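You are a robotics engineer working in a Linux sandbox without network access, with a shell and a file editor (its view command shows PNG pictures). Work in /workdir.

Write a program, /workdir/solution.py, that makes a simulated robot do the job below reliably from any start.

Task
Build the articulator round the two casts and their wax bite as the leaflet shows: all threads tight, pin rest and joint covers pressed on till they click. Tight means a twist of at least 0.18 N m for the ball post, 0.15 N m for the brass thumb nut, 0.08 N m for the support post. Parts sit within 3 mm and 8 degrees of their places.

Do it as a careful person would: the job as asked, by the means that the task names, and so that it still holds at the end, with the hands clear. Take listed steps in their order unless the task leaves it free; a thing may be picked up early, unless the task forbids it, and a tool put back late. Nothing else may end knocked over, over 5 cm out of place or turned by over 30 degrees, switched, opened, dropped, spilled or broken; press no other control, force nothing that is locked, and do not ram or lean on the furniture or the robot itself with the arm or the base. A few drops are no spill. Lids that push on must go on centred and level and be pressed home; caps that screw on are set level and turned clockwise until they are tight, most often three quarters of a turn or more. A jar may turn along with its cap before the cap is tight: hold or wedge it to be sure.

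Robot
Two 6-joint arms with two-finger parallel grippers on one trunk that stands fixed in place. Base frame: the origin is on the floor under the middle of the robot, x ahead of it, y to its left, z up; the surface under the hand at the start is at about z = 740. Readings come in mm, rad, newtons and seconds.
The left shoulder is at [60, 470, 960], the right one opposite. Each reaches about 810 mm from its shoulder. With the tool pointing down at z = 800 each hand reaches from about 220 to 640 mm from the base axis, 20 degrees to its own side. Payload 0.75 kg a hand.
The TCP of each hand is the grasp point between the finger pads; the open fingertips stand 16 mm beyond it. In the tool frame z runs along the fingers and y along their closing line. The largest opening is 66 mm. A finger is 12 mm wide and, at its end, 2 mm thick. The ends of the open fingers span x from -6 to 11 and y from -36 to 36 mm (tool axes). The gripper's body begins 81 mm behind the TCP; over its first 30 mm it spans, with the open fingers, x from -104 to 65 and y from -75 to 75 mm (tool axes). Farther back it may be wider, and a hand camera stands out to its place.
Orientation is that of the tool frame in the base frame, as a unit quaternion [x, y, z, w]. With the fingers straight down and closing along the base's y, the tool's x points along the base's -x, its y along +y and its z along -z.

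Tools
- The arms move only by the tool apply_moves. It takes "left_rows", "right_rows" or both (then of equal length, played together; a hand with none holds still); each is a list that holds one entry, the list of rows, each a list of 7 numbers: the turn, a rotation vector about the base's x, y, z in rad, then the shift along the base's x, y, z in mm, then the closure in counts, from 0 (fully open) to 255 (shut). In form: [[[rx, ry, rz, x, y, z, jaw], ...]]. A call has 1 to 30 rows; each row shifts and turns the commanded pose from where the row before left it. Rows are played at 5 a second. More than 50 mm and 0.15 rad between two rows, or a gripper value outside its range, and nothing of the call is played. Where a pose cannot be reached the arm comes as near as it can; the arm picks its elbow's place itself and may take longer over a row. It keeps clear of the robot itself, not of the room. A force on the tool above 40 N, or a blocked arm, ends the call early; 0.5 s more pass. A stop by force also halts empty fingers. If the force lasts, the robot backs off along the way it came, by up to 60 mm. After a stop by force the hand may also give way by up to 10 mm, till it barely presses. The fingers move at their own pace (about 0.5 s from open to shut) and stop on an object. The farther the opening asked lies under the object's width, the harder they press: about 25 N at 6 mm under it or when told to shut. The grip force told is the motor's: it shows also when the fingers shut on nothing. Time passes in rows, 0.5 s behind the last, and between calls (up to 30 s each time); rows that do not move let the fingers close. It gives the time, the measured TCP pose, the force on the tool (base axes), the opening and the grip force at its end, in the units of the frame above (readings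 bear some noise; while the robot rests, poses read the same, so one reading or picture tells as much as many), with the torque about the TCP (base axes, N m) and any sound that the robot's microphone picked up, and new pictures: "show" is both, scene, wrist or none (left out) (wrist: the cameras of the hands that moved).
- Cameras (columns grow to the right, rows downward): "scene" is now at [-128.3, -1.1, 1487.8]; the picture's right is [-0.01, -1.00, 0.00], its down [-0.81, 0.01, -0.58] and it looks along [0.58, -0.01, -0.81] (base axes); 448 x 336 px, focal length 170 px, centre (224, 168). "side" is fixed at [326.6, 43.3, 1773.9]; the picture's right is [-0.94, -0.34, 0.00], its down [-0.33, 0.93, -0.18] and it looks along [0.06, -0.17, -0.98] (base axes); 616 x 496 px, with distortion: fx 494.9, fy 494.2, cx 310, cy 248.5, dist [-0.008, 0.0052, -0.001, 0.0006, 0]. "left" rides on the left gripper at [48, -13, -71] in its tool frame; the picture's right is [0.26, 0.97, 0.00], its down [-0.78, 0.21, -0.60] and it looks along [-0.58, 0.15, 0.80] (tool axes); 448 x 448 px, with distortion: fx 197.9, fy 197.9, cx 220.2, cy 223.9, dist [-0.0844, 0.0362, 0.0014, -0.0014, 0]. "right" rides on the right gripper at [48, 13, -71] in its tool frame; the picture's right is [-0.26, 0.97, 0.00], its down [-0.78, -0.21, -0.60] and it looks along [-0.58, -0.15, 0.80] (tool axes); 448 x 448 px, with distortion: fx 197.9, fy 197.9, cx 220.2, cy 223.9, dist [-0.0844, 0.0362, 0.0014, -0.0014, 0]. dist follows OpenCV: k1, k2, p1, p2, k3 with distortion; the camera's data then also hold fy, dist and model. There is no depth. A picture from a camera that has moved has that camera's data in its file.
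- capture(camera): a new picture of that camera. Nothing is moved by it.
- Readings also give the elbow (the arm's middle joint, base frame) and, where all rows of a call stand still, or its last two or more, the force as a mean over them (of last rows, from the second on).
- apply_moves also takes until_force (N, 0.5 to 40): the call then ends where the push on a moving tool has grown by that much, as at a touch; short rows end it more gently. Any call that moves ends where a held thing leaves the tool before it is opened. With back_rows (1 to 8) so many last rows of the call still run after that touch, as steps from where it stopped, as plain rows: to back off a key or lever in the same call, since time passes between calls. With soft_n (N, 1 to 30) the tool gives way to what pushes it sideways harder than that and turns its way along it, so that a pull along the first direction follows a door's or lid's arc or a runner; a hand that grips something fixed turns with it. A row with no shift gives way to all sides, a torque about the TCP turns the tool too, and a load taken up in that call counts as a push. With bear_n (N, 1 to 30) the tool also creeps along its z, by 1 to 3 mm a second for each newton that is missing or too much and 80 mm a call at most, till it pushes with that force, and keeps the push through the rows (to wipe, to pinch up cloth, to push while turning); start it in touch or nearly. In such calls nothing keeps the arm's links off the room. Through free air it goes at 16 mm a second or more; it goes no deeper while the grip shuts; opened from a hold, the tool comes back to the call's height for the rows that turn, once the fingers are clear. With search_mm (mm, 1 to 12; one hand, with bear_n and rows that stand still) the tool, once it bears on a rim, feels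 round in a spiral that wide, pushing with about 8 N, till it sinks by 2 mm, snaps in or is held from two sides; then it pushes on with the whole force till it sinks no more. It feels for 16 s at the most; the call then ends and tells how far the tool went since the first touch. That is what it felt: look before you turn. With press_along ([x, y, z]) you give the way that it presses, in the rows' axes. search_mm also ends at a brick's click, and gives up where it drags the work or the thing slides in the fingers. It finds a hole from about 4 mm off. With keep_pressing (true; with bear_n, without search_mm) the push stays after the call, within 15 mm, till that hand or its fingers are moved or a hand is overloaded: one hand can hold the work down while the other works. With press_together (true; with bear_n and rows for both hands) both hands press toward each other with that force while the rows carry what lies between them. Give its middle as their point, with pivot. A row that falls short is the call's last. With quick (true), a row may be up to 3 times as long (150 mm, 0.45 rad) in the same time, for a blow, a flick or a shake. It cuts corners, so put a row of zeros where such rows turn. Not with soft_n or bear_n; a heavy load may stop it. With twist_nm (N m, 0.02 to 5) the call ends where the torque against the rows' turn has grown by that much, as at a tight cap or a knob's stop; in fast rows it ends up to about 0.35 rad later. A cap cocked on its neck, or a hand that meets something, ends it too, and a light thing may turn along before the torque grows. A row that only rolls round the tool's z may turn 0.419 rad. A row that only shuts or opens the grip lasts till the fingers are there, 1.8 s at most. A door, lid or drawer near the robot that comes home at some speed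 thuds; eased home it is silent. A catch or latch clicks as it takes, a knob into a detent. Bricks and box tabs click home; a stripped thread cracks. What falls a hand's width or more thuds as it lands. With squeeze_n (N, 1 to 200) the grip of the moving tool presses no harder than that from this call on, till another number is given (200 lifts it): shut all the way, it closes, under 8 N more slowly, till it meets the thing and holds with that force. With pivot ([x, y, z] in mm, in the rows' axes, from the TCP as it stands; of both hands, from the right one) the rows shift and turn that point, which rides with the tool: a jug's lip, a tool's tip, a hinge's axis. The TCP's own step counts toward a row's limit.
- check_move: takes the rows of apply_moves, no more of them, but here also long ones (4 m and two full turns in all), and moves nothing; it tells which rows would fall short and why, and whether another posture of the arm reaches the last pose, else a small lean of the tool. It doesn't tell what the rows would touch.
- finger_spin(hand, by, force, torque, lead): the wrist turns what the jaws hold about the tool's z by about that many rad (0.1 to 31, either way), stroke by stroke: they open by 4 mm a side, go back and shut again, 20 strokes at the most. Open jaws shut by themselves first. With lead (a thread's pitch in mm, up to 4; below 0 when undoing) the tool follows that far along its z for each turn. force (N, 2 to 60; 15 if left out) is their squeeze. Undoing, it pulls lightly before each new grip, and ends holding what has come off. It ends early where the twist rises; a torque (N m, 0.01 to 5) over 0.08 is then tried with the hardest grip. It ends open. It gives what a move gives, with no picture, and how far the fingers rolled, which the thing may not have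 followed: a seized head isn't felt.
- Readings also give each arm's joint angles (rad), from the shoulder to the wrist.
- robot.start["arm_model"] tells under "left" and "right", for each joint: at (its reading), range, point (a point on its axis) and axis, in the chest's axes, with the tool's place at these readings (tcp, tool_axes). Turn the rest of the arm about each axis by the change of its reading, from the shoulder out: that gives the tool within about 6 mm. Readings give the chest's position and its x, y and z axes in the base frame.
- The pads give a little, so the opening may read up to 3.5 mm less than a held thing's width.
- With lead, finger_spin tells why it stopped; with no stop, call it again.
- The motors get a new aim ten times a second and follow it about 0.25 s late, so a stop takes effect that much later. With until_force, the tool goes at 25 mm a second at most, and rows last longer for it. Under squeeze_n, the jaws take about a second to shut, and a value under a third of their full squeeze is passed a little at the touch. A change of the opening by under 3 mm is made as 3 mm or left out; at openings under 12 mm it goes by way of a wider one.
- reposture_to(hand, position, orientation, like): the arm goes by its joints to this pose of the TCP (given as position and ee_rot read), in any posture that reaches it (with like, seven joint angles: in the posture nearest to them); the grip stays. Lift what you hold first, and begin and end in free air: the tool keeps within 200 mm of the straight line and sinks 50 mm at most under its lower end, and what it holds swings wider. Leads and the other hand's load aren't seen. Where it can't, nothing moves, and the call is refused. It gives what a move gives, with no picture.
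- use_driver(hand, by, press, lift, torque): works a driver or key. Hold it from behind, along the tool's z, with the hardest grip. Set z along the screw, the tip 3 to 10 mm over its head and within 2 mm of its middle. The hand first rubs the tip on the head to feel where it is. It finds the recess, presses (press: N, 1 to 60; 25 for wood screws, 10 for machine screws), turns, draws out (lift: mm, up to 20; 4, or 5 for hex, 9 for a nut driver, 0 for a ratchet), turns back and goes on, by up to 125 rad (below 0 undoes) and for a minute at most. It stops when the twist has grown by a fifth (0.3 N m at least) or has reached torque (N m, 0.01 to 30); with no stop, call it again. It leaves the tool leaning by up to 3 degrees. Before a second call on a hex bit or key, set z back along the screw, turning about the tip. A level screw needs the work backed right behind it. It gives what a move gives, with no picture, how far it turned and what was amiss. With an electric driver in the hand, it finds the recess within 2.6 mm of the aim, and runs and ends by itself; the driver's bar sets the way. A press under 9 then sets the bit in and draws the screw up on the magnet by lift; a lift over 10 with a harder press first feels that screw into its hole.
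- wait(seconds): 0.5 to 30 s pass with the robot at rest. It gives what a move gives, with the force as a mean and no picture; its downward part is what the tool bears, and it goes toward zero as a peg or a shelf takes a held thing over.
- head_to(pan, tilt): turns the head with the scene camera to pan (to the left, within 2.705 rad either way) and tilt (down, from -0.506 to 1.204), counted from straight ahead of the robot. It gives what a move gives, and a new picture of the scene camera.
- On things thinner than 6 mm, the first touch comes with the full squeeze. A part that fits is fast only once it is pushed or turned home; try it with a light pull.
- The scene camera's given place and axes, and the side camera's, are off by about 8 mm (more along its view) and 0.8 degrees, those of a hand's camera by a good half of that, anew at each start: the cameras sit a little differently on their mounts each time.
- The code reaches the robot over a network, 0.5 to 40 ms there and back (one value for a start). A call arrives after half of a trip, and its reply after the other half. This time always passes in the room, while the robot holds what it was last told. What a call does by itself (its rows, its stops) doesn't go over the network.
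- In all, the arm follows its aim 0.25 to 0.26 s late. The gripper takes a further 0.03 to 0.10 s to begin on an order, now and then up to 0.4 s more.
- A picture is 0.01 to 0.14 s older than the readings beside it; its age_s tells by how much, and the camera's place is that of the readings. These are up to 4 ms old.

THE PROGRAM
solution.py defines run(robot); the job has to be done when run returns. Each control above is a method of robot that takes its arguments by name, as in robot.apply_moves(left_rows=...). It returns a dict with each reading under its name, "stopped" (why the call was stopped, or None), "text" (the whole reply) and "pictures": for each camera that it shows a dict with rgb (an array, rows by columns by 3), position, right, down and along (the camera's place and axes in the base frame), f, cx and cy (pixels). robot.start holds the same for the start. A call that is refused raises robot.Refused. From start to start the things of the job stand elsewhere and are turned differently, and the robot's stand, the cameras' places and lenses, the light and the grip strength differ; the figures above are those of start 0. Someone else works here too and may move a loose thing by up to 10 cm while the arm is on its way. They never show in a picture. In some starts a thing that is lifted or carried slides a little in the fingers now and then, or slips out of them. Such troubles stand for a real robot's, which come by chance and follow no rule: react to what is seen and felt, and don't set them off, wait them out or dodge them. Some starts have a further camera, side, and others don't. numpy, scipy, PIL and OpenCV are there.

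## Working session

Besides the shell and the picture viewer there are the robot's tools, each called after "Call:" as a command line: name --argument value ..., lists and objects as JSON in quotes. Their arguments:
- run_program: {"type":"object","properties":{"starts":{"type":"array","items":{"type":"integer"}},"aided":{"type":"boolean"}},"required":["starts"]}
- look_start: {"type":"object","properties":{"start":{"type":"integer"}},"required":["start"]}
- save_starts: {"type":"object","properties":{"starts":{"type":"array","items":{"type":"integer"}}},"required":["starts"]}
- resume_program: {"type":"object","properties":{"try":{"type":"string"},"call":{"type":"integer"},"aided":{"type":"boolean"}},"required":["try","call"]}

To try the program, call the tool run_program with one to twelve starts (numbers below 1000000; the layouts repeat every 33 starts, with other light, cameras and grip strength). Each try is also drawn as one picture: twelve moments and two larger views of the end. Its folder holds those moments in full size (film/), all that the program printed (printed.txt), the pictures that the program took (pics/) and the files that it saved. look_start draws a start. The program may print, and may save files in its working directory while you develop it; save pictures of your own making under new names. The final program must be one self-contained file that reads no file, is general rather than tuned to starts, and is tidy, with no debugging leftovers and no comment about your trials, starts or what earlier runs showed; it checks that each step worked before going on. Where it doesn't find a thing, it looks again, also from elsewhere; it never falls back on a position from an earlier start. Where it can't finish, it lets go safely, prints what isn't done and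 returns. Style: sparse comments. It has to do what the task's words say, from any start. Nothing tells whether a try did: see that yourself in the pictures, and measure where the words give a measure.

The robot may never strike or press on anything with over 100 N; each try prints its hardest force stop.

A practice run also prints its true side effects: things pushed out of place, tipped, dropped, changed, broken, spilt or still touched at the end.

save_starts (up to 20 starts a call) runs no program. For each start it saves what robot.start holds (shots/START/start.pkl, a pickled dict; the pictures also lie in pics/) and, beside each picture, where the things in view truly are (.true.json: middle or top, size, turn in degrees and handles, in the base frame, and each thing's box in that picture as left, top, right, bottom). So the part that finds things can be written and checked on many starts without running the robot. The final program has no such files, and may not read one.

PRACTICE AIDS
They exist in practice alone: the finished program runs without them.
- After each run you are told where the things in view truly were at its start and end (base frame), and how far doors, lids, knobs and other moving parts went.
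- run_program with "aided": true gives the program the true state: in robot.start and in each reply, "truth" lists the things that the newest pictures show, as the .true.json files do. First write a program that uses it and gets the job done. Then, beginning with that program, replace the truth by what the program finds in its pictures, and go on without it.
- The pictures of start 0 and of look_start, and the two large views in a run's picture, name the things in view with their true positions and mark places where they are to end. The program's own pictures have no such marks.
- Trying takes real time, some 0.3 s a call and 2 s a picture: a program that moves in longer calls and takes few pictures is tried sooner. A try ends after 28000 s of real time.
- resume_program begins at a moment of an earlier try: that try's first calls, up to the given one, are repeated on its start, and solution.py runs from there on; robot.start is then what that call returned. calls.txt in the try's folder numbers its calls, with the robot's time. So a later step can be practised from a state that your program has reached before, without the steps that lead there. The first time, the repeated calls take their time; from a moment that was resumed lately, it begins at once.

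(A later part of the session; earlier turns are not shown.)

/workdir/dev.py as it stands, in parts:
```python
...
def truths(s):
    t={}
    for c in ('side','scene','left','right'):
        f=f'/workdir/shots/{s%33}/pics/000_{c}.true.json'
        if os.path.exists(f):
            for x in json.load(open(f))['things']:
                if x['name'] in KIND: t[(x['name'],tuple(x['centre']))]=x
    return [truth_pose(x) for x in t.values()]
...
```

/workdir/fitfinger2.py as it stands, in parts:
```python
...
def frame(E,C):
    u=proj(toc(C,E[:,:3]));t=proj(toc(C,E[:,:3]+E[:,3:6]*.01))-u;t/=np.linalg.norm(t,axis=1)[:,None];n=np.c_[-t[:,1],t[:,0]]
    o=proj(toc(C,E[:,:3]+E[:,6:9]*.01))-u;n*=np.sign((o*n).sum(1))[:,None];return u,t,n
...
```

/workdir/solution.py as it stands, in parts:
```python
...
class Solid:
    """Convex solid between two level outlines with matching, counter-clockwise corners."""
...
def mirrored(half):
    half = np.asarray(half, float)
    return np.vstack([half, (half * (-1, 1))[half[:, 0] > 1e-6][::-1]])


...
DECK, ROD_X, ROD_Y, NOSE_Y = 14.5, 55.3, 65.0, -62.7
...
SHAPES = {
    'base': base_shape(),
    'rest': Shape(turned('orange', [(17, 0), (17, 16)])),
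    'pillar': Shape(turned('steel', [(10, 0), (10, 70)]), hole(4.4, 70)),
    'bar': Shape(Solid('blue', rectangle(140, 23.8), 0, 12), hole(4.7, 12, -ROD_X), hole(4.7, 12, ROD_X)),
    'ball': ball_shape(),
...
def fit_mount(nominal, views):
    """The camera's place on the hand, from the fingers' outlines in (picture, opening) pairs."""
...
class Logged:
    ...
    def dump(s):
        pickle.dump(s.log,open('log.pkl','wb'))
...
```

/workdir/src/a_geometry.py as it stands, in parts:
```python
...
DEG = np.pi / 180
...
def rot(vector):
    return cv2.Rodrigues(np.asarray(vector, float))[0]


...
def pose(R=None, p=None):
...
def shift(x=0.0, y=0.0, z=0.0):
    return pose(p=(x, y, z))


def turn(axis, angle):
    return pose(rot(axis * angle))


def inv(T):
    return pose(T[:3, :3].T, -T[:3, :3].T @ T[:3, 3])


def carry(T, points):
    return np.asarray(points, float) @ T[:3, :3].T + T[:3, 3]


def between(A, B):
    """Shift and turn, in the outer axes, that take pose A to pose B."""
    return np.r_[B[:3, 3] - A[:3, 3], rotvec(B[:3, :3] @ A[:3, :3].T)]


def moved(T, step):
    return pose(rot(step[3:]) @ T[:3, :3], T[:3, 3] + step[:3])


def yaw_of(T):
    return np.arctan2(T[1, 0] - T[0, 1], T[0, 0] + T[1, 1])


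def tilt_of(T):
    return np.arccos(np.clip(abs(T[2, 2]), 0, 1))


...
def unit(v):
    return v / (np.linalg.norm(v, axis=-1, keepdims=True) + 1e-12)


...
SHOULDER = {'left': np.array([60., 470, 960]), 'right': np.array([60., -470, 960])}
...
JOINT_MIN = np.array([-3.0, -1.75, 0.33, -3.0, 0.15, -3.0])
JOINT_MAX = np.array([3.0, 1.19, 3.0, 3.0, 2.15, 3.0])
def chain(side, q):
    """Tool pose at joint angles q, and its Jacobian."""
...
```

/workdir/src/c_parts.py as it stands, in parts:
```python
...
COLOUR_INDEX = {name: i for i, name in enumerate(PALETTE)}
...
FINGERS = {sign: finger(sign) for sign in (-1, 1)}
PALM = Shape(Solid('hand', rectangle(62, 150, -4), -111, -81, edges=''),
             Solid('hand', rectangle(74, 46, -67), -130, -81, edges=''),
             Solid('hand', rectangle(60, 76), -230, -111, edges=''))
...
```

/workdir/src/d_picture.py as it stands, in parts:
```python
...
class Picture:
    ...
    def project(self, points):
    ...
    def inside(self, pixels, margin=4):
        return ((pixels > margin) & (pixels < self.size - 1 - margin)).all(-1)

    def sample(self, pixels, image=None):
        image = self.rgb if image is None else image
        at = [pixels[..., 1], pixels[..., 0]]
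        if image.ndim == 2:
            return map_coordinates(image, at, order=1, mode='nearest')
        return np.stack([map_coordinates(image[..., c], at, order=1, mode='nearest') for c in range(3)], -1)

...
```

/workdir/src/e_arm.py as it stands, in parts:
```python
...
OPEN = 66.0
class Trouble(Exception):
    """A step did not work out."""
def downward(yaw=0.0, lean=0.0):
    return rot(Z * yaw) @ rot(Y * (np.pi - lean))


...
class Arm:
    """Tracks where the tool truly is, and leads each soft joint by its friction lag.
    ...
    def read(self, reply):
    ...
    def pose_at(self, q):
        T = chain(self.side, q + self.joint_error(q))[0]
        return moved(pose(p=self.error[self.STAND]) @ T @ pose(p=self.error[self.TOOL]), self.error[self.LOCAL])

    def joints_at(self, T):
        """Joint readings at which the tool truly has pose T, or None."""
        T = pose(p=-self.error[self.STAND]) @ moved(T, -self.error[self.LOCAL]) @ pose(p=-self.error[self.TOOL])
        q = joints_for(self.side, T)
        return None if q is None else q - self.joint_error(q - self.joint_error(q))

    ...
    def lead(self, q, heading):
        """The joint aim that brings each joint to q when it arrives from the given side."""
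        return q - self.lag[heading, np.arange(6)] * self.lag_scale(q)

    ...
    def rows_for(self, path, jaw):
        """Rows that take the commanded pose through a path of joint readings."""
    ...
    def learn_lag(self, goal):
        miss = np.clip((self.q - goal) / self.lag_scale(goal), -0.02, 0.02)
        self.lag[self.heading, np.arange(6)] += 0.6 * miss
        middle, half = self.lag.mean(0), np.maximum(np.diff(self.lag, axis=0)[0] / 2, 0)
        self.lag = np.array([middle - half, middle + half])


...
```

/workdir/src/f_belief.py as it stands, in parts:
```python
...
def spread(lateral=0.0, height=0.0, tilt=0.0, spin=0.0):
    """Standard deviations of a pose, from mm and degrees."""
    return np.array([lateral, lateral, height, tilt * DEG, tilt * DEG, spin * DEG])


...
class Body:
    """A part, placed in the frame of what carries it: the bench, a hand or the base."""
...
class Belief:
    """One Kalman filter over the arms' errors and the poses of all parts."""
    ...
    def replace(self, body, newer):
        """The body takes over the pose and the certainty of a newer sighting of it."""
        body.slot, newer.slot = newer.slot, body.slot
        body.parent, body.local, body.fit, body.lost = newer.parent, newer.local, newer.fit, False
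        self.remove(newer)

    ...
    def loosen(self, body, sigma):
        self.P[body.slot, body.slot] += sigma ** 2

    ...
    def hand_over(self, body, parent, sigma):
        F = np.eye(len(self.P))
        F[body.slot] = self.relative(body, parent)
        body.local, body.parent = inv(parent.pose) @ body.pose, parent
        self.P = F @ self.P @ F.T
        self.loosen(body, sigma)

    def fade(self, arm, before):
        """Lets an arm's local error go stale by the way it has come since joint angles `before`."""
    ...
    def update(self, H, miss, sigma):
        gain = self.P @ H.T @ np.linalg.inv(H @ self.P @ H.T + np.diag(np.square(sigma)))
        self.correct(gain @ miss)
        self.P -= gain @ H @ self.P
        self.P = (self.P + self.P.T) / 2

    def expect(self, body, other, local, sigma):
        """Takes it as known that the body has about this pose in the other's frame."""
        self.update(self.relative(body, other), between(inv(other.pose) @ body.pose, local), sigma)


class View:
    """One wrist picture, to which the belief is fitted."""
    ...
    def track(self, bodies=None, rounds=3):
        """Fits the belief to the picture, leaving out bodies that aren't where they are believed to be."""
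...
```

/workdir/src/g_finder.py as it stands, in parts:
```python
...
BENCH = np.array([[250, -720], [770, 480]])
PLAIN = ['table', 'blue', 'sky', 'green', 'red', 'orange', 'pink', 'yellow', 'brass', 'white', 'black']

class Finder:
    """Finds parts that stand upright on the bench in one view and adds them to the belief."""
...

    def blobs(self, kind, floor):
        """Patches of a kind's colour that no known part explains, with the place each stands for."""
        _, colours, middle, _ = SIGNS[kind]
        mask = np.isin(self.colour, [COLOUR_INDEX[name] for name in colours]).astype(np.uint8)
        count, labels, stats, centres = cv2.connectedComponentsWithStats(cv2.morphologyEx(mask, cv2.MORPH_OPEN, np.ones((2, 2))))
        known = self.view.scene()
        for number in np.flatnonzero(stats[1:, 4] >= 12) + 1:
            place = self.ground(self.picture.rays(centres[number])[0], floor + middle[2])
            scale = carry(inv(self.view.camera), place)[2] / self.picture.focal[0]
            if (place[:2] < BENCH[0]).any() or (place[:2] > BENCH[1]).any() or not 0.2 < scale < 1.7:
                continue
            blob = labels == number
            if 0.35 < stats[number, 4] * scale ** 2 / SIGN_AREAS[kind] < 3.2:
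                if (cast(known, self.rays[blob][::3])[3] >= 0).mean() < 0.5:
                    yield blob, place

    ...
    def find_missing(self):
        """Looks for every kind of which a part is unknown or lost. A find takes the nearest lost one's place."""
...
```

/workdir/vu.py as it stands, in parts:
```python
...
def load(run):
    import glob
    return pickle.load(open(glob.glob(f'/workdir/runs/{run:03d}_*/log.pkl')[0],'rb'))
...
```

```bash
cd /workdir && sed -i 's/^JOINT_MIN = .*/JOINT_MIN = np.array([-2.0, -1.6, 0.66, -2.0, 0.25, -2.8])/; s/^JOINT_MAX = .*/JOINT_MAX = np.array([2.0, 1.17, 2.9, 2.0, 2.1, 2.8])/' src/a_geometry.py && cat > src/h_planner.py <<'E'


# ---------------------------------------------------------------- choosing grips and free spots

# Per kind: where along y it is gripped, the height of the fingertips, its width there and its symmetry.
GRIPS = {
    'base': (-58, 4, 50, 1), 'rest': (0, 4, 34, 24), 'pillar': (0, 48, 20, 24), 'bar': (0, 3, 24, 2),
    'ball': (0, 5, 25.5, 24), 'green': (0, 2.5, 56, 2), 'plaster': (6, 5, 58, 1), 'lower': (6, 3.5, 58, 1),
    'wax': (10, 2.5, 58, 1), 'upper': (6, 13, 58, 1), 'red': (0, 2.5, 56, 2), 'arm': (28, 2.5, 27, 1),
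    'support': (0, 7, 18, 24), 'nut': (0, 4.5, 29.5, 24), 'pin': (0, 114, 16, 24), 'cover': (0, 4.5, 25.5, 24),
}
SCREWED = ('ball', 'support', 'nut')
LEANS = np.array([0, 10, -10, 18, -20, 26, 33, 40, 46]) * DEG
HAND_CORNERS = np.vstack([PALM.corners, carry(shift(y=33), FINGERS[1].corners), carry(shift(y=-33), FINGERS[-1].corners)])


def opening_for(kind):
    return min(GRIPS[kind][2] + 16, OPEN)


def spins(kind):
    count = GRIPS[kind][3]
    return [turn(Z, 2 * np.pi * k / count) for k in range(count)]


def grip_on(kind, lean, yaw=np.pi / 2):
    """Tool pose in the part's frame."""
    y, tips = GRIPS[kind][:2]
    R = downward(yaw, lean)
    pad = np.array([0 if kind in SCREWED else 3, 0, 11])
    return pose(R, [0, y, tips + 5 * np.cos(lean) + 5.5 * abs(np.sin(lean))] - R @ pad)


def hand_clearance(T, opening, points):
    local = carry(inv(T), points)
    local = local[(np.abs(local - (-20, 0, -110)) < (115, 105, 160)).all(1)]
    folded = np.c_[local[:, 0], np.abs(local[:, 1]) - opening / 2, local[:, 2]]
    return min(FINGERS[1].distance(folded[local[:, 2] > -100]), PALM.distance(local[local[:, 2] < -30]), 30)


def behind_bench(T):
    """How far the hand reaches into the space where the leaflet leans, behind the parts."""
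    corners = carry(T, HAND_CORNERS)
    return (corners[:, 0] - 0.42 * (corners[:, 2] - TABLE)).max() - max(655, T[0, 3] + 22)


class Plan:
    def __init__(self, cost, arm, grip, goal):
        self.cost, self.arm, self.grip, self.goal = cost, arm, grip, goal


class Planner:
    """Works on the parts as they stand now, for the moving of one of them."""

    def __init__(self, belief, body):
        self.belief, self.body = belief, body
        clouds = [carry(other.pose, other.shape.cloud) for other in belief.bodies
                  if other is not body and not isinstance(other.parent, Arm)]
        self.points = np.vstack(clouds + [np.zeros((1, 3))])

    def cost(self, arm, T, opening, lift=40):
        """What speaks against this tool pose and the way straight up from it."""
        cost = 0
        for pose_ in (T, shift(z=lift) @ T):
            q = arm.joints_at(pose_)
            if q is None or (q < JOINT_MIN).any() or (q > JOINT_MAX).any():
                return np.inf
            cost += 0.1 * q[5] ** 2 + 0.15 * q[3] ** 2 + 4 * max(0.95 - q[2], 0) + 2 * max(0.6 - q[4], 0)
        if behind_bench(T) > 0 or carry(T, PALM.corners)[:, 2].min() < TABLE + 8:
            return np.inf
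        near = self.points[np.linalg.norm(self.points - T[:3, 3], axis=1) < 260]
        above = near[near[:, 2] > carry(T, (3, 0, 16))[2] + 1.5]
        room = min(hand_clearance(shift(z=h) @ T, opening, above) for h in np.arange(0, lift + 30, 15))
        return np.inf if room < 3 else cost + 12 / room

    def options(self, arm, T, grip, lift, turns):
        opening = opening_for(self.body.kind)
        return min(((self.cost(arm, T @ spin @ grip, opening, lift), k) for k, spin in enumerate(turns)))

    def grips(self, upright):
        kind = self.body.kind
        for lean in LEANS[:1 if upright else None]:
            for yaw in (np.pi / 2, -np.pi / 2)[:1 + (GRIPS[kind][3] == 1)]:
                yield grip_on(kind, lean, yaw), 4 * abs(lean) + 3 * (yaw < 0)

    def picks(self, arm, start, upright=False):
        """For each grip that can be taken on the part at this pose: its cost and the spin that suits best."""
        turns = spins(self.body.kind)
        for grip, cost in self.grips(upright):
            extra, k = self.options(arm, start, grip, 40, turns)
            if extra < np.inf:
                yield cost + extra, grip, turns[k]

    def plan(self, arm, picks, goal, lift=40):
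        """The best way to bring the part to the goal with one of these picks, or None."""
        best, turns = None, spins(self.body.kind)
        for cost, grip, spin in picks:
            if best is None or cost < best.cost:
                extra, k = self.options(arm, goal, grip, lift, turns)
                if cost + extra < (best.cost if best else np.inf):
                    best = Plan(cost + extra, arm, spin @ grip, goal @ turns[k] @ inv(spin))
        return best

    def free_spots(self, bench, keep_clear):
        """Poses on bare bench that leave room round the part, with a cost for being cramped or far."""
        body, tree = self.body, cKDTree(np.vstack([self.points[:, :2], keep_clear]))
        outline = body.shape.cloud[::5] * (1, 1, 0)
        count = GRIPS[body.kind][3]
        spots = []
        for yaw in yaw_of(body.pose) + np.array([0] if count > 2 else [0, -25, 25, -50, 50]) * DEG:
            offsets = carry(turn(Z, yaw), outline)[:, :2]
            for place in BENCH_GRID[::2, ::2][bench[::2, ::2]]:
                cells = np.rint((place + offsets - BENCH[0]) / 10).astype(int).clip(0, np.array(bench.shape) - 1)
                if bench[cells[:, 0], cells[:, 1]].all():
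                    room = tree.query(place + offsets)[0].min()
                    if room > 14:
                        way = np.linalg.norm(place - body.pose[:2, 3]) + 60 * abs(yaw - yaw_of(body.pose))
                        spots.append((60 / min(room, 45) + way / 150, pose(rot(Z * yaw), [*place, TABLE])))
        return sorted(spots, key=lambda spot: spot[0])
E
python - <<'E'
s=open('/workdir/src/g_finder.py').read()
s=s.replace("PLAIN = [","BENCH_GRID = np.mgrid[BENCH[0, 0]:BENCH[1, 0]:10, BENCH[0, 1]:BENCH[1, 1]:10].transpose(1, 2, 0)\nPLAIN = [")
s=s.replace('''    def blobs(self, kind, floor):''','''    def bare_bench(self):
        """Which cells of the bench grid show the bench top."""
        points = carry(inv(self.view.camera), np.pad(BENCH_GRID, ((0, 0), (0, 0), (0, 1)), constant_values=TABLE))
        pixels = self.picture.project(points)
        bare = cv2.erode(np.uint8(self.colour == COLOUR_INDEX['table']), np.ones((3, 3)))
        return (self.picture.sample(pixels, np.float32(bare)) > 0.99) & self.picture.inside(pixels) & (points[..., 2] < 400)

    def blobs(self, kind, floor):''')
open('/workdir/src/g_finder.py','w').write(s)
E
cat > src/i_rig.py <<'E'


# ---------------------------------------------------------------- moving and looking

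PARKED = {'left': pose(downward(-0.3), [330, 330, 1000]), 'right': pose(downward(), [360, -480, 980])}


def jaw_for(opening):
    return int(np.clip(round(255 * (1 - opening / OPEN)), 0, 255))


def way_length(A, B):
    step = between(A, B)
    return max(np.linalg.norm(step[:3]), 260 * np.linalg.norm(step[3:]))


def eased(length, pace, last):
    """Shares of a way for rows that speed up to `pace` mm and slow down to `last` mm."""
    done, step, shares = 0, pace / 4, []
    while done < length - 1e-6:
        step = min(pace, 2 * step, max((length - done) / 2, last))
        done = min(done + step, length)
        shares.append(done / length)
    return shares or [1]


class Rig:
    """The robot's calls, with the belief kept up to date."""

    def __init__(self, robot):
        self.robot, self.reply = robot, robot.start
        self.arms = {side: Arm(side, robot.start) for side in SHOULDER}
        self.belief = Belief(list(self.arms.values()))
        self.bench = np.zeros(BENCH_GRID.shape[:2], bool)

    def call(self, name, **arguments):
        self.reply = getattr(self.robot, name)(**arguments)
        for arm in self.arms.values():
            before = arm.q
            arm.read(self.reply)
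            self.belief.fade(arm, before)
        return self.reply

    def sync(self, arm):
        """Makes the commanded pose known again, where a stop or a feeling move has shifted it."""
        if arm.command is None:
            T = chain(arm.side, (arm.lead(arm.q, 0) + arm.lead(arm.q, 1)) / 2)[0]
            self.call('reposture_to', hand=arm.side, position=T[:3, 3].tolist(),
                      orientation=Rotation.from_matrix(T[:3, :3]).as_quat().tolist())
            arm.command = T

    def play(self, arm, rows, picture=False, **options):
        for first in range(0, len(rows), 30):
            show = {'show': 'wrist'} if picture and first + 30 >= len(rows) else {}
            self.call('apply_moves', **{arm.side + '_rows': [rows[first:first + 30]]}, **show, **options)
            if self.reply['stopped']:
                arm.command = None
                return False
        return True

    def still(self, arm, count):
        return [[0, 0, 0, 0, 0, 0, arm.jaw]] * count

    def straight(self, arm, A, B, pace, last):
        path = [arm.joints_at(moved(A, between(A, B) * share)) for share in eased(way_length(A, B), pace, last)]
        if any(q is None for q in path):
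            raise Trouble('out of reach')
        return path

    def follow(self, arm, path, look=False, free=True):
        """Runs through joint readings. In free air, what it misses by at the end teaches it the joints' lag."""
        self.sync(arm)
        if not self.play(arm, arm.rows_for(path, arm.jaw) + self.still(arm, 2), look):
            raise Trouble('a move was stopped: ' + self.reply['stopped'])
        if free:
            arm.learn_lag(path[-1])
        return self.look(arm) if look else None

    def go(self, arm, T, pace=15, last=0.5, look=False, free=True):
        return self.follow(arm, self.straight(arm, arm.pose, T, pace, last), look, free)

    def look(self, arm):
        if arm.side not in self.reply['pictures']:
            self.reply['pictures'].update(self.robot.capture(camera=arm.side)['pictures'])
        view = View(self.belief, arm, Picture(self.reply['pictures'].pop(arm.side)))
        view.track()
        return view

    def search(self, view):
        finder = Finder(view)
        finder.find_missing()
        self.bench |= finder.bare_bench()

    @staticmethod
    def raised(arm, T, height):
        """The pose at that height, drawn toward the shoulder as far as the reach demands."""
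        T = shift(z=max(height - T[2, 3], 0)) @ T
        inward = unit((SHOULDER[arm.side] - T[:3, 3]) * (1, 1, 0))
        while (q := arm.joints_at(T)) is None or q[2] < 0.5:
            T = pose(p=3 * inward) @ T
        return T

    def travel(self, arm, T, look=True, pace=36):
        """Goes up, across and down to a pose, no higher than the parts on the way demand."""
        points = Planner(self.belief, arm.held).points
        start = arm.pose
        for height in max(start[2, 3], T[2, 3]) + np.arange(0, 201, 20):
            A, B = self.raised(arm, start, height), self.raised(arm, T, height)
            a, b = arm.joints_at(A), arm.joints_at(B)
            length = max(way_length(A, B), 330 * np.abs(b - a).max())
            across = [a + (b - a) * share for share in eased(length, pace, 3)]
            if all(self.room(arm, arm.pose_at(q), points) > np.clip(5 + way / 5, 0, 22) for q in across
                   if (way := np.linalg.norm(q - a) / np.linalg.norm(b - a + 1e-9) * length) < length - 1):
                break
        path = self.straight(arm, start, A, 30, 8) * (way_length(start, A) > 2) + across
        path += self.straight(arm, B, T, 25, 1.5) if way_length(B, T) > 0.5 else [b]
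        return self.follow(arm, path, look)

    @staticmethod
    def room(arm, T, points):
        points = points[np.linalg.norm(points - T[:3, 3], axis=1) < 270]
        room = min(hand_clearance(T, OPEN * (1 - arm.jaw / 255) if arm.held is None else arm.width, points),
                   T[2, 3] - TABLE - 20)
        if arm.held is not None:
            shape, where = arm.held.shape, T @ arm.held.local
            local = carry(inv(where), points)
            room = min(room, np.maximum(shape.low - local, local - shape.high).max(1).min(initial=99),
                       where[2, 3] - TABLE)
        return room

    def set_jaws(self, arm, opening, look=False, **options):
        arm.jaw = jaw_for(opening)
        self.play(arm, self.still(arm, 4), look, **options)
E
cat > t7.py <<'E'
from dev import *
# planner on true layouts: which parts can be moved directly
BT=pose(rot(Z*-125*DEG),[395,-100,740])
def arms():
    d=pickle.load(open('shots/0/start.pkl','rb'));return {h:Arm(h,d) for h in SHOULDER}
A=arms()
for s in range(33):
    B=Belief(list(A.values()))
    for k,T in truths(s):B.add(Body(k,T),spread())
    txt=''
    for b in B.bodies:
        if b.kind in('arm','bar','base','ball','red','wax'):
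            P=Planner(B,b);r=[]
            for h in ('left','right'):
                p=sorted(P.picks(A[h],b.pose),key=lambda x:x[0])
                r.append('-' if not p else '%d'%(np.arccos(-p[0][1][2,2])/DEG))
            txt+=f' {b.kind}:{"/".join(r)}'
    print(s,txt)
E
time python t7.py
```

```text
0  base:-/0 bar:26/0 wax:-/0 red:-/0 arm:-/- ball:18/0 ball:-/0
1  base:-/0 bar:0/18 wax:-/0 red:-/18 arm:26/- ball:18/0 ball:45/0
2  base:-/0 bar:0/0 wax:-/0 red:-/0 arm:26/- ball:33/0 ball:-/0
3  base:-/0 bar:0/- wax:-/0 red:-/0 arm:-/- ball:10/0 ball:40/0
4  base:-/0 bar:0/26 wax:-/0 red:-/0 arm:33/- ball:33/0 ball:-/0
5  base:-/0 bar:0/10 wax:-/0 red:-/10 arm:33/- ball:-/0 ball:33/0
6  base:-/0 bar:0/- wax:-/0 red:-/0 arm:-/- ball:18/0 ball:33/0
7  base:-/0 bar:10/- wax:-/0 red:-/10 arm:-/- ball:0/0 ball:33/0
8  base:-/0 bar:0/- wax:-/0 red:-/18 arm:-/- ball:18/18 ball:26/0
9  base:-/0 bar:0/- wax:-/0 red:-/0 arm:40/- ball:18/0 ball:40/0
10  base:-/0 bar:0/26 wax:-/0 red:-/10 arm:-/- ball:10/0 ball:-/0
11  base:-/0 bar:0/10 wax:-/0 red:-/0 arm:45/- ball:18/0 ball:33/0
12  base:-/0 bar:0/0 wax:-/0 red:-/10 arm:33/- ball:26/0 ball:33/0
13  base:-/0 bar:0/33 wax:-/0 red:-/18 arm:45/- ball:10/0 ball:40/0
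14  base:-/0 bar:0/0 wax:-/0 red:-/0 arm:26/- ball:40/0 ball:26/0
15  base:-/0 bar:0/10 wax:-/0 red:-/0 arm:-/- ball:26/0 ball:-/0
16  base:-/0 bar:0/- wax:-/0 red:-/10 arm:-/- ball:26/0 ball:40/0
17  base:-/0 bar:0/0 wax:-/0 red:-/10 arm:40/- ball:40/0 ball:33/0
18  base:-/0 bar:0/0 wax:-/0 red:-/10 arm:40/- ball:18/0 ball:33/0
19  base:-/0 bar:0/26 wax:-/0 red:-/0 arm:-/45 ball:26/0 ball:33/0
20  base:-/0 bar:0/18 wax:-/0 red:-/18 arm:-/- ball:18/0 ball:33/0
21  base:-/0 bar:0/26 wax:-/0 red:-/10 arm:33/- ball:18/0 ball:18/0
22  base:-/0 bar:0/- wax:-/0 red:-/0 arm:45/- ball:26/0 ball:40/0
23  base:-/0 bar:0/- wax:-/0 red:-/18 arm:-/- ball:18/0 ball:26/0
24  base:-/0 bar:0/- wax:-/0 red:-/18 arm:-/- ball:26/0 ball:18/0
25  base:-/0 bar:0/26 wax:-/0 red:-/18 arm:-/40 ball:18/0 ball:18/0
26  base:-/0 bar:0/- wax:-/0 red:-/0 arm:40/- ball:18/0 ball:45/0
27  base:-/0 bar:0/- wax:-/0 red:-/10 arm:-/- ball:10/0 ball:26/0
28  base:-/0 bar:0/- wax:-/0 red:-/18 arm:-/45 ball:18/0 ball:40/0
29  base:-/0 bar:0/18 wax:-/0 red:-/10 arm:40/- ball:18/0 ball:26/0
30  base:-/0 bar:0/10 wax:-/0 red:-/0 arm:26/- ball:18/0 ball:33/0
31  base:-/0 bar:0/26 wax:-/0 red:-/0 arm:18/- ball:18/0 ball:33/0
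32  base:-/0 bar:0/- wax:-/0 red:-/0 arm:-/- ball:18/0 ball:33/0
real	0m20.715s
user	0m20.515s
sys	0m0.111s
```

```bash
cd /workdir && python - <<'E'
s=open('src/h_planner.py').read()
old=s[s.index("# Per kind: where along y"):s.index("SCREWED =")]
new='''Handle = namedtuple('Handle', 'y tips width turns')
HANDLES = {
    'base': Handle(-58, 4, 50, 2), 'rest': Handle(0, 4, 34, 1), 'pillar': Handle(0, 48, 20, 1),
    'bar': Handle(0, 3, 24, 1), 'ball': Handle(0, 5, 25.5, 1), 'green': Handle(0, 2.5, 56, 1),
    'plaster': Handle(6, 5, 58, 2), 'lower': Handle(6, 3.5, 58, 2), 'wax': Handle(10, 2.5, 58, 2),
    'upper': Handle(6, 13, 58, 2), 'red': Handle(0, 2.5, 56, 1), 'arm': Handle(28, 2.5, 27, 2),
    'support': Handle(0, 7, 18, 1), 'nut': Handle(0, 4.5, 29.5, 1), 'pin': Handle(0, 114, 16, 1),
    'cover': Handle(0, 4.5, 25.5, 1),
}
TOW_HANDLES = {'base': HANDLES['base'], 'arm': Handle(NOSE_Y, 12, 19.6, 24)}
ROUND = ('rest', 'pillar', 'ball', 'support', 'nut', 'pin', 'cover')
'''
s=s.replace(old,new)
old=s[s.index("def opening_for"):s.index("def hand_clearance")]
new='''def spins(kind):
    """The turns that leave a part alike."""
    count = 24 if kind in ROUND else 2 if kind in ('bar', 'green', 'red') else 1
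    return [turn(Z, 2 * np.pi * k / count) for k in range(count)]


'''
s=s.replace(old,new)
s=s.replace('''class Plan:
    def __init__(self, cost, arm, grip, goal):
        self.cost, self.arm, self.grip, self.goal = cost, arm, grip, goal
''','''Plan = namedtuple('Plan', 'cost arm handle grip spin')
''')
old=s[s.index("    def __init__(self, belief, body):"):s.index("    def cost(")]
new='''    def __init__(self, belief, body, handle=None, also=()):
        self.body, self.handle = body, handle or body and HANDLES[body.kind]
        clouds = [carry(other.pose, other.shape.cloud) for other in belief.bodies
                  if other is not body and not isinstance(other.parent, Arm)]
        self.points = np.vstack([*clouds, *also, np.zeros((1, 3))])

'''
s=s.replace(old,new)
s=s.replace("    def cost(self, arm, T, opening, lift=40):","    def cost(self, arm, T, lift):")
s=s.replace("        room = min(hand_clearance(shift(z=h)","        opening = min(self.handle.width + 16, OPEN)\n        room = min(hand_clearance(shift(z=h)")
old=s[s.index("    def options("):s.index("    def free_spots(")]
new='''    def best_spin(self, arm, T, grip, lift):
        return min(((self.cost(arm, T @ spin @ grip, lift), spin) for spin in spins(self.body.kind)), key=itemgetter(0))

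    def grips(self, upright):
        """Tool poses in the part's frame, with what speaks against each."""
        kind, handle = self.body.kind, self.handle
        for lean, k in product(LEANS[:1 if upright else None], range(handle.turns)):
            R = downward(2 * np.pi * k / handle.turns + np.pi / 2 * (kind != 'bar'), lean)
            pad = np.array([0 if kind in SCREWED else 3, 0, 11])
            height = handle.tips + 5 * np.cos(lean) + 5.5 * abs(np.sin(lean))
            yield pose(R, [0, handle.y, height] - R @ pad), 4 * abs(lean) + 3 * (k and handle.turns == 2)

    def picks(self, arm, start, upright=False):
        """The grips that can be taken on the part at this pose, each with its cost and the spin that suits it."""
        found = []
        for grip, cost in self.grips(upright):
            extra, spin = self.best_spin(arm, start, grip, 40)
            if extra < np.inf:
                found.append((cost + extra, grip, spin))
        return found

    def plan(self, arm, picks, goal, lift=40):
        """The best way to bring the part to the goal with one of these picks, or None."""
        best = Plan(np.inf, *4 * [None])
        for cost, grip, spin in picks:
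            if cost < best.cost:
                extra, goal_spin = self.best_spin(arm, goal, grip, lift)
                if cost + extra < best.cost:
                    best = Plan(cost + extra, arm, self.handle, spin @ grip, goal_spin @ inv(spin))
        return best if best.arm else None

'''
s=s.replace(old,new)
s=s.replace("""        count = GRIPS[body.kind][3]
""","").replace("[0] if count > 2 else","[0] if body.kind in ROUND else")
open('src/h_planner.py','w').write(s)
s=open('src/a_geometry.py').read()
s=s.replace("from functools import cached_property\n","from collections import namedtuple\nfrom functools import cached_property\nfrom itertools import product\nfrom operator import itemgetter\n")
open('src/a_geometry.py','w').write(s)
E
cat > src/j_handling.py <<'E'


# ---------------------------------------------------------------- picking up and putting down

SURVEY = [('right', 360, -480, 0, 0), ('right', 520, -450, 0, 0), ('right', 570, -400, 0, 25), ('right', 490, -190, 0, 20),
          ('right', 400, -150, 0, 0), ('left', 390, 110, 0, 0), ('left', 500, 150, 0, 15)]
MORE_VIEWS = [('right', x, y, yaw, 10) for yaw in (-50, 50) for x, y in ((330, -400), (500, -540), (530, -330), (420, -160))]
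MORE_VIEWS += [('left', x, y, -45, 20) for x, y in ((330, 0), (480, 40), (500, 260), (350, 260))]
WAX_SQUEEZE = 4


class Handling(Rig):
    def note(self, *a):
        pass

    def give_way(self, arm):
        """Parks the other arm before this one sets to work."""
        for other in self.arms.values():
            if other is not arm and other.held is None and way_length(other.pose, PARKED[other.side]) > 40:
                other.jaw = 0
                self.travel(other, PARKED[other.side], look=False)

    def complete(self):
        kinds = [body.kind for body in self.belief.bodies if not body.lost]
        return all(kinds.count(kind) == count for kind, (count, *_) in SIGNS.items())

    def look_from(self, side, x, y, yaw, lean):
        arm = self.arms[side]
        self.give_way(arm)
        arm.jaw = 0
        self.search(self.travel(arm, pose(downward(yaw * DEG, lean * DEG), (x, y, TABLE + 210))))

    def survey(self):
        for side in ('right', 'left'):
            arm = self.arms[side]
            arm.mount = fit_mount(arm.mount, [(Picture(self.reply['pictures'][side]), arm.width)])
        self.search(self.look(self.arms['right']))
        for view in SURVEY:
            self.look_from(*view)
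        for view in MORE_VIEWS:
            if not self.complete():
                self.look_from(*view)
        self.bench = cv2.morphologyEx(np.uint8(self.bench), cv2.MORPH_CLOSE, np.ones((13, 13)), borderValue=0) > 0
        if not self.complete():
            raise Trouble('some parts were not found')

    def locate(self, body):
        """Looks round until a lost part is found again, beginning near its last place."""
        near = sorted(SURVEY + MORE_VIEWS, key=lambda view: np.linalg.norm(body.pose[:2, 3] - view[1:3]))
        for view in near:
            if body.lost and self.arms[view[0]].held is None:
                self.look_from(*view)
        if body.lost:
            raise Trouble(f'the {body.kind} was not found again')

    def pick(self, body, choose, lift=30):
        """Takes hold of a part by the plan that `choose` makes for it as it then stands."""
        for _ in range(5):
            self.locate(body)
            plan, planned = choose(), body.pose
            if plan is None:
                return None
            arm = plan.arm
            self.give_way(arm)
            arm.jaw = jaw_for(min(plan.handle.width + 16, OPEN))
            view = self.travel(arm, self.raised(arm, shift(z=40) @ planned @ plan.grip, 0))
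            self.search(view)
            if body.kind in BOSSES and not body.lost:
                view.spin(body)
            self.note('hover', arm, body)
            if body.lost or way_length(planned, body.pose) > 40 or np.linalg.norm(between(planned, body.pose)[:3]) > 8:
                continue
            if self.grasp(plan, body):
                if lift:
                    self.belief.loosen(body, spread(0.1, 0.1, 0.3, 0.3))
                    self.go(arm, shift(z=lift) @ arm.pose, pace=8, last=2, look=True)
                    self.note('lifted', arm, body)
                return plan
        raise Trouble(f'the {body.kind} could not be gripped')

    def grasp(self, plan, body):
        arm = plan.arm
        self.go(arm, shift(z=min(body.shape.height - plan.handle.tips + 5, 20)) @ body.pose @ plan.grip, look=True)
        for tolerance in (0.7, 0.9, 1.2, 1.6, 2.2):
            if body.lost:
                break
            self.go(arm, body.pose @ plan.grip, pace=6, look=True)
            miss = between(arm.pose, body.pose @ plan.grip)
            self.note('aim', arm, body, miss)
            if not body.lost and np.linalg.norm(miss[:3] * (1, 1, 0.6)) < tolerance * (1 if body.kind in SCREWED else 1.6):
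                self.set_jaws(arm, 0, look=True, squeeze_n=WAX_SQUEEZE if body.kind == 'wax' else 200)
                self.belief.loosen(body, spread(0.7, 0.05, 0.15, 1.5))
                self.look(arm)
                self.note('shut', arm, body)
                if abs(arm.width + 1.5 - plan.handle.width) < 4.5:
                    self.belief.hand_over(body, arm, spread(0.05, 0.05, 0.1, 0.1))
                    arm.held = body
                    return True
                self.set_jaws(arm, min(plan.handle.width + 16, OPEN))
                break
        self.go(arm, shift(z=40) @ arm.pose, last=4, look=True)
        return False

    def tool_for(self, body, goal, height=0.0):
        return shift(z=height) @ goal @ inv(body.local)

    def release(self, arm, onto, rise=45):
        """Opens the hand, rises and looks at what it has left there."""
        body, arm.held = arm.held, None
        self.belief.hand_over(body, onto, spread(0.6, 1.0, 1.0, 1.5))
        if onto is Bench:
            level = pose(rot(Z * yaw_of(body.pose)), [*body.pose[:2, 3], TABLE])
            self.belief.expect(body, Bench, level, spread(9, 0.1, 0.1, 9))
        self.set_jaws(arm, min(arm.width + 12, OPEN))
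        return self.go(arm, self.raised(arm, shift(z=rise) @ arm.pose, 0), last=4, look=True)

    def put_down(self, arm, goal):
        body = arm.held
        self.travel(arm, self.tool_for(body, goal, 14))
        self.go(arm, self.tool_for(body, goal, 4), pace=5, last=1)
        self.go(arm, self.tool_for(body, goal, -3), pace=2, last=2, free=False)
        self.note('down', arm, body)
        self.release(arm, Bench)
        self.note('left', arm, body)

    def tow(self, arm, goal):
        """Slides the held part over the bench."""
        body = arm.held
        start = body.pose
        for end in (0.5, 1):
            target = moved(start, between(start, goal) * end)
            self.go(arm, self.tool_for(body, target), pace=10, last=2, look=True, free=False)
            self.note('tow', arm, body)
        self.release(arm, Bench)

    def staging(self, body, seat, keep_clear=np.zeros((0, 2)), also=()):
        """A plan that takes a part to a free spot, from which the right arm can bring it to its seat."""
        planner, right = Planner(self.belief, body, also=also), self.arms['right']
        picks = {arm: planner.picks(arm, body.pose) for arm in self.arms.values()}
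        found = []
        for cost, spot in planner.free_spots(self.bench, keep_clear):
            if len(found) >= 8:
                break
            if np.linalg.norm((spot[:3, 3] - SHOULDER['right'])[:2]) > (560 if body.kind in SCREWED else 640):
                continue
            plans = [plan for arm in picks if (plan := planner.plan(arm, picks[arm], spot))]
            onward = plans and planner.plan(right, planner.picks(right, spot, body.kind in SCREWED), seat)
            if onward:
                plan = min(plans, key=itemgetter(0))
                found.append(plan._replace(cost=cost + plan.cost + 2 * onward.cost, spin=spot @ plan.spin))
        return min(found, key=itemgetter(0), default=None)

    def stage(self, body, *arguments):
        plan = self.pick(body, lambda: self.staging(body, *arguments))
        if plan is None:
            raise Trouble(f'no free spot for the {body.kind}')
        self.put_down(plan.arm, plan.spin)
E
cat > src/k_job.py <<'E'


# ---------------------------------------------------------------- the job

# In the leaflet's order: kind, place on the base, and how far above it the part begins to engage.
Step = namedtuple('Step', 'kind seat entry')
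STEPS = [Step(kind, shift(x, y, DECK + z), entry) for kind, x, y, z, entry in [
    ('rest', 0, NOSE_Y, 0, 8), ('pillar', -ROD_X, ROD_Y, 0, 93.5), ('pillar', ROD_X, ROD_Y, 0, 93.5),
    ('bar', 0, ROD_Y, 70, 23.5), ('ball', -ROD_X, ROD_Y, 82, 11.5), ('ball', ROD_X, ROD_Y, 82, 11.5),
    ('green', 0, 0, 0, 5), ('plaster', 0, 0, 10, 5), ('lower', 0, 0, 27, 5), ('wax', 0, 1.5, 47, 4),
    ('upper', 0, 0, 54, 4), ('plaster', 0, 0, 78, 5), ('red', 0, 0, 95, 5), ('arm', 0, 0, 105, 22.5),
    ('support', 0, ROD_Y, 114.5, 9.5), ('nut', 0, 0, 114.5, 12.5), ('pin', 0, NOSE_Y, 16, 110),
    ('cover', -ROD_X, ROD_Y, 114.5, 6), ('cover', ROD_X, ROD_Y, 114.5, 6)]]
LEVERS = {'bar': 55, 'arm': 70, 'wax': 25, 'upper': 25, 'green': 12, 'plaster': 12, 'lower': 12, 'red': 12}
BASE_HULL = Solid('blue', mirrored([(24, -85), (72, 49), (72, 81)]), -999, 999)


class Job(Handling):
    def __init__(self, robot):
        super().__init__(robot)
        self.seated = []

    @property
    def base(self):
        return next(body for body in self.belief.bodies if body.kind == 'base')

    def loose(self, kind=None):
        return [body for body in self.belief.bodies if body not in [self.base] + self.seated and kind in (None, body.kind)]

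    @staticmethod
    def base_gap(start, goal, points):
        """How near each point comes to the base on its way, with more room asked round its rods at the end."""
        way = [moved(start, between(start, goal) * share) for share in np.linspace(0.3, 1, 5)]
        gaps = [(carry(inv(T), points) @ BASE_HULL.normals.T - BASE_HULL.offsets).max(1) for T in way]
        rods = carry(goal, [(-ROD_X, ROD_Y, 0), (ROD_X, ROD_Y, 0)])
        return np.min(gaps + [np.linalg.norm((points - rod)[:, :2], axis=1) - 40 for rod in rods], 0)

    def in_the_way(self, goal):
        return [body for body in self.loose()
                if self.base_gap(self.base.pose, goal, carry(body.pose, body.shape.cloud[::9])).min() < 14]

    def base_goal(self):
        """A place where the right arm can turn every thread and the left one reaches the nose."""
        found = []
        for x, y, yaw in product(range(370, 451, 20), range(-180, -59, 15), range(-140, -79, 15)):
            T = pose(rot(Z * yaw * DEG), (x, y, TABLE))
            threads = max(np.linalg.norm((carry(T, p) - SHOULDER['right'])[:2]) for p in [(-ROD_X, ROD_Y, 0), (0, 0, 0)])
            nose = np.linalg.norm((carry(T, (0, NOSE_Y, 0)) - SHOULDER['left'])[:2])
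            cells = np.rint((carry(T, BASE_HULL.corners)[:, :2] - BENCH[0]) / 10).astype(int)
            if threads < 555 and nose < 660 and self.bench[cells[:, 0], cells[:, 1]].all():
                blocking = sum(1 if body.kind in ('rest', 'ball') else 2 for body in self.in_the_way(T))
                found.append((blocking + max(nose - 590, 0) / 50 + way_length(self.base.pose, T) / 300, T))
        if not found:
            raise Trouble('no place for the base')
        return min(found, key=itemgetter(0))[1]

    def place_base(self):
        base, right, goal = self.base, self.arms['right'], self.base_goal()
        self.note('base goal', None, None, goal[:2, 3], yaw_of(goal) / DEG, [b.kind for b in self.in_the_way(goal)])
        grid = np.pad(BENCH_GRID.reshape(-1, 2), ((0, 0), (0, 1)))
        while blocking := self.in_the_way(goal):
            body = blocking[0]
            seat = goal @ next(step.seat for step in STEPS if step.kind == body.kind)
            self.stage(body, seat, grid[self.base_gap(base.pose, goal, grid) < 14, :2], [carry(goal, base.shape.cloud)])

        def choose():
            planner = Planner(self.belief, base)
            return planner.plan(right, planner.picks(right, base.pose), goal)

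        if self.pick(base, choose, lift=0) is None:
            raise Trouble('the base is out of reach')
        self.tow(right, goal)

    def fetch(self, step):
        """Takes the part for a step in hand, by way of a free spot where no grip suits both ends."""
        arm = self.arms['left' if step.kind == 'pin' else 'right']
        body = min(self.loose(step.kind), key=lambda body: np.linalg.norm(body.pose[:3, 3] - SHOULDER[arm.side]))

        def choose():
            planner = Planner(self.belief, body)
            picks = planner.picks(arm, body.pose, step.kind in SCREWED)
            return planner.plan(arm, picks, self.base.pose @ step.seat, step.entry + 20)

        for _ in range(3):
            plan = self.pick(body, choose, lift=45)
            if plan:
                return plan
            self.stage(body, self.base.pose @ step.seat)
        raise Trouble(f'the {step.kind} is out of reach')

    def offset(self, body, goal):
        """How far the part is off its goal: sideways at its worst point, and upward."""
        miss = between(goal, body.pose)
        return np.linalg.norm(miss[:2]) + abs(miss[5]) * LEVERS.get(body.kind, 0), miss[2]

    def insert(self, arm, step, seat, deep):
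        """Aims the held part over its seat and lets it down, till it has sunk to `deep` above the seat."""
        body = arm.held

        def tool(height):
            return self.tool_for(body, self.base.pose @ seat, height)

        self.travel(arm, tool(step.entry + 16))
        for _ in range(8):
            for tolerance in (0.45, 0.55, 0.65, 0.8, 1.0, 1.3):
                self.go(arm, tool(step.entry + 3), pace=5, look=True)
                aside, height = self.offset(body, self.base.pose @ seat)
                self.note('over', arm, body, aside, height - step.entry)
                if aside < tolerance and height < step.entry + 5:
                    break
            self.go(arm, tool(max(step.entry - 10, deep - 4)), pace=1.5, last=1.5, free=False)
            aside, height = self.offset(body, self.base.pose @ seat)
            self.note('in', arm, body, aside, height - step.entry)
            if height < max(step.entry - 5, deep + 1.5):
                return
            self.belief.loosen(body, spread(0.3, 0.3, 1, 1))
            self.belief.loosen(self.base, spread(0.3, 0, 0, 0.2))
        raise Trouble(f'the {step.kind} would not go on')
E
cat > devtail.py <<'E'

import pickle, os, sys, glob, time as _time, traceback
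np.set_printoptions(precision=1,suppress=True,linewidth=250)
KIND={'articulator base':'base','pillar':'pillar','cross bar':'bar','green mounting plate':'green','plaster block':'plaster','lower cast':'lower','wax bite':'wax','upper cast':'upper','red mounting plate':'red','upper arm':'arm','guide pin':'pin','ball post':'ball','pin rest':'rest'}
def truth_pose(x):
    k=KIND[x['name']];s=SHAPES[k];R=rot(Z*x['yaw']*DEG);m=(s.low+s.high)/2
    return k,pose(R,np.array(x['centre'])-R@m),x['tilt'],x['foot_top_z']
class Logged:
    def __init__(s,robot):
        s._r=robot;s.start=robot.start;s.Refused=robot.Refused;s.log=[('start',{},s.slim(robot.start))];s.n=0;s.truth={};s.file=open('dev.txt','w',buffering=1)
    @staticmethod
    def slim(o):
        o=dict(o);o['pictures']={k:{**p,'rgb':None} for k,p in o.get('pictures',{}).items()};return o
    def __getattr__(s,name):
        f=getattr(s._r,name)
        def call(**kw):
            s.n+=1
            o=f(**kw);s.log.append((name,kw,s.slim(o)))
            extra=[l for l in o['text'].split('\n') if not l.startswith(('time','left','right','chest','head'))]
            if o.get('stopped') or extra: print(f'  #{s.n} {name}',{k:v for k,v in kw.items() if 'rows' not in k},'STOP',o.get('stopped'),extra,file=s.file)
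            if o.get('truth'): s.truth=[truth_pose(x) for x in o['truth'] if x['name'] in KIND];s.raw=o['truth']
            return o
        return call
def dev_note(self,tag,arm=None,body=None,*a):
    r=self.robot;txt=f'#{r.n} {self.reply["time"]:.0f}s {tag}'
    if body is not None:
        base=self.base.pose;L=inv(base)@body.pose if np.linalg.norm(between(base,body.pose)[:2])<100 and body.kind!='base' else None
        txt+=f' {body.kind} fit {body.fit if body.fit is None else round(body.fit,2)}'
        T=body.pose if L is None else L
        txt+=f' {"W" if L is None else "B"}{T[:3,3]} y{yaw_of(T)/DEG:.1f} t{tilt_of(T)/DEG:.1f}'
        c=[x for x in r.truth if x[0]==body.kind];tb=[x for x in r.truth if x[0]=='base']
        if c and r.log[-1][2].get('truth'):
            x=min(c,key=lambda x:np.linalg.norm(between(x[1],body.pose)[:3]));T=x[1] if L is None or not tb else inv(tb[0][1])@x[1]
            txt+=f' TRUE{T[:3,3]} y{yaw_of(T)/DEG:.0f} t{x[2]}'
    if arm is not None: txt+=f' {arm.side[0]} w{arm.width:.1f} lean{tilt_of(arm.pose)/DEG:.0f} F{arm.force.round()}'
    print(txt,*[np.round(v,2) if isinstance(v,(float,np.ndarray)) else v for v in a],file=r.file)
Handling.note=dev_note
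def freeze(job):
    B=job.belief;idx={id(m):i for i,m in enumerate(B.arms+B.bodies)};ref=lambda m:None if m is None else -1 if m is Bench else idx[id(m)]
    return dict(P=B.P.copy(),arms=[{**{k:(v.copy() if isinstance(v,np.ndarray) else v) for k,v in vars(a).items()},'held':ref(a.held)} for a in B.arms],
        bodies=[{**{k:v for k,v in vars(b).items() if k!='shape'},'parent':ref(b.parent)} for b in B.bodies],bench=job.bench.copy(),seated=[ref(b) for b in job.seated],n=job.robot.n)
def thaw(job,d):
    B=job.belief;B.P=d['P'].copy();B.bodies=[Body(b['kind'],b['local']) for b in d['bodies']];M=B.arms+B.bodies;ref=lambda i:None if i is None else Bench if i<0 else M[i]
    for a,v in zip(B.arms,d['arms']): vars(a).update({k:(x.copy() if isinstance(x,np.ndarray) else x) for k,x in v.items()});a.held=ref(v['held'])
    for b,v in zip(B.bodies,d['bodies']): vars(b).update(v);b.parent=ref(v['parent'])
    job.bench=d['bench'];job.seated=[ref(i) for i in d['seated']]
def checkpoint(job,tag):
    pickle.dump((tag,freeze(job)),open(f'ck_{job.reply["time"]:.1f}_{job.reply["right_position"][0]:.1f}.pkl','wb'));print(f'CHECKPOINT {tag} call {job.robot.n}',file=job.robot.file)
def resumed(job):
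    if job.reply['time']==0: return None
    fs=sorted(glob.glob(f'/workdir/runs/*/ck_{job.reply["time"]:.1f}_*.pkl'))
    c=[pickle.load(open(f,'rb')) for f in fs]
    tag,d=min(c,key=lambda x:np.linalg.norm(x[1]['arms'][1]['reading'][:3,3]-job.reply['right_position']))
    thaw(job,d);job.robot.n=d['n'];return tag
_look=Rig.look
def dev_look(self,arm):
    try: st=freeze(self)
    except Exception: st=None
    v=_look(self,arm);LOOKS.append((self.robot.n,arm.side,st,{k:x for k,x in vars(v.picture).items() if k not in('rgb','soft')}));return v
LOOKS=[];Rig.look=dev_look
def run(robot):
    robot=Logged(robot)
    try: main(robot)
    except Exception: traceback.print_exc(file=robot.file);print(traceback.format_exc()[-300:])
    finally:
        pickle.dump(robot.log,open('log.pkl','wb'))
        for l in LOOKS:
            if l[2]: l[2]['P']=l[2]['P'].astype(np.float32);l[2]['bench']=None
        pickle.dump(LOOKS,open('looks.pkl','wb'))
E
cat > ex5.py <<'E'
def main(robot):
    job=Job(robot);tag=resumed(job)
    if tag is None:
        job.survey();checkpoint(job,'surveyed')
        for b in job.belief.bodies: job.note('found',None,b)
    if tag in (None,'surveyed'):
        job.place_base();job.note('placed',None,job.base);checkpoint(job,'based')
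    step=STEPS[0]
    plan=job.fetch(step);arm=plan.arm;body=arm.held
    job.insert(arm,step,step.seat@plan.spin,4)
    checkpoint(job,'rest in')
    job.release(arm,job.base);job.note('released',arm,body)
E
cat > mk.sh <<'E'
cat src/[a-z]_*.py devtail.py $1 > solution.py && python -c "import runpy;runpy.run_path('solution.py')['run']"
E
cat > t8.py <<'E'
from dev import *
class R: pass
def offline(s):
    r=R();r.start=pickle.load(open('shots/0/start.pkl','rb'));j=Job(r)
    for k,T in truths(s):j.belief.add(Body(k,T),spread())
    j.bench=(BENCH_GRID[...,0]>=300)&(BENCH_GRID[...,0]<650)&(BENCH_GRID[...,1]>-650)&(BENCH_GRID[...,1]<300)
    return j
if __name__=='__main__':
  for s in range(33):
    j=offline(s);t=time.time();goal=j.base_goal();txt=f'{s} {goal[:2,3]} {yaw_of(goal)/DEG:.0f}'
    grid=np.pad(BENCH_GRID.reshape(-1,2),((0,0),(0,1)))
    for b in j.in_the_way(goal):
        seat=goal@next(st.seat for st in STEPS if st.kind==b.kind)
        p=j.staging(b,seat,grid[j.base_gap(j.base.pose,goal,grid)<14,:2],[carry(goal,j.base.shape.cloud)])
        txt+=f' {b.kind}:'+(f'{p.arm.side[0]}{p.spin[:2,3].round()}' if p else 'NONE')
        if p:b.local=p.spin
    P=Planner(j.belief,j.base);a=j.arms['right'];txt+=' tow '+str(bool(P.plan(a,P.picks(a,j.base.pose),goal)))
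    print(txt,round(time.time()-t,1))
E
python t8.py
```

```text
0 [ 390. -120.] -125 bar:l[350.  80.] ball:NONE ball:NONE tow True 1.6
1 [370. -90.] -140 ball:NONE ball:NONE rest:r[ 390. -340.] tow True 4.0
2 [ 410. -120.] -140 wax:r[ 370. -320.] ball:NONE ball:NONE rest:r[ 330. -260.] tow True 4.5
3 [ 390. -135.] -95 ball:NONE tow True 0.7
4 [ 370. -105.] -140 ball:NONE ball:NONE rest:r[ 330. -340.] tow True 3.7
5 [ 390. -120.] -125 ball:NONE ball:NONE tow True 1.2
6 [ 410. -135.] -125 ball:r[310. -20.] tow True 1.8
7 [ 410. -135.] -125 ball:r[ 310. -160.] tow True 1.4
8 [ 390. -135.] -110 ball:NONE tow False 0.6
9 [ 390. -150.] -110 ball:NONE tow True 0.7
10 [ 390. -135.] -95 ball:NONE tow True 0.7
11 [ 390. -135.] -125 ball:NONE ball:NONE tow True 1.2
12 [ 410. -150.] -140 ball:NONE tow True 0.7
13 [ 410. -135.] -125 ball:NONE rest:r[ 550. -400.] tow False 4.1
14 [ 370. -150.] -140 ball:NONE ball:NONE rest:NONE tow True 1.6
15 [ 410. -135.] -140 ball:NONE ball:NONE tow False 1.2
16 [370. -75.] -140 ball:NONE ball:r[ 390. -340.] rest:NONE tow True 2.4
17 [ 410. -135.] -125 ball:NONE rest:r[ 410. -360.] tow True 3.1
18 [ 390. -135.] -95 ball:r[ 310. -240.] ball:NONE tow True 2.5
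19 [ 370. -105.] -140 ball:NONE ball:NONE rest:r[ 430. -320.] tow True 4.8
20 [ 370. -105.] -140 ball:NONE ball:NONE tow True 1.2
21 [370. -75.] -140 ball:r[ 550. -240.] ball:NONE tow True 2.1
22 [ 390. -120.] -125 ball:NONE ball:NONE tow True 1.2
23 [ 390. -150.] -110 ball:r[410. -40.] rest:r[ 330. -260.] tow True 5.2
24 [ 390. -120.] -125 ball:NONE ball:NONE tow True 1.2
25 [ 390. -135.] -110 ball:l[310.   0.] tow True 1.7
26 [390. -90.] -140 ball:NONE ball:NONE rest:NONE tow True 1.6
27 [ 410. -135.] -140 ball:r[310.  20.] tow True 1.3
28 [390. -90.] -140 ball:NONE rest:r[ 410. -280.] tow True 4.8
29 [ 370. -105.] -140 ball:NONE ball:NONE rest:r[ 430. -360.] tow False 4.7
30 [ 390. -120.] -125 ball:NONE tow True 0.7
31 [ 410. -120.] -140 ball:r[ 310. -220.] rest:r[ 410. -340.] tow True 4.3
32 [ 390. -135.] -110 ball:NONE ball:NONE tow True 1.1
```

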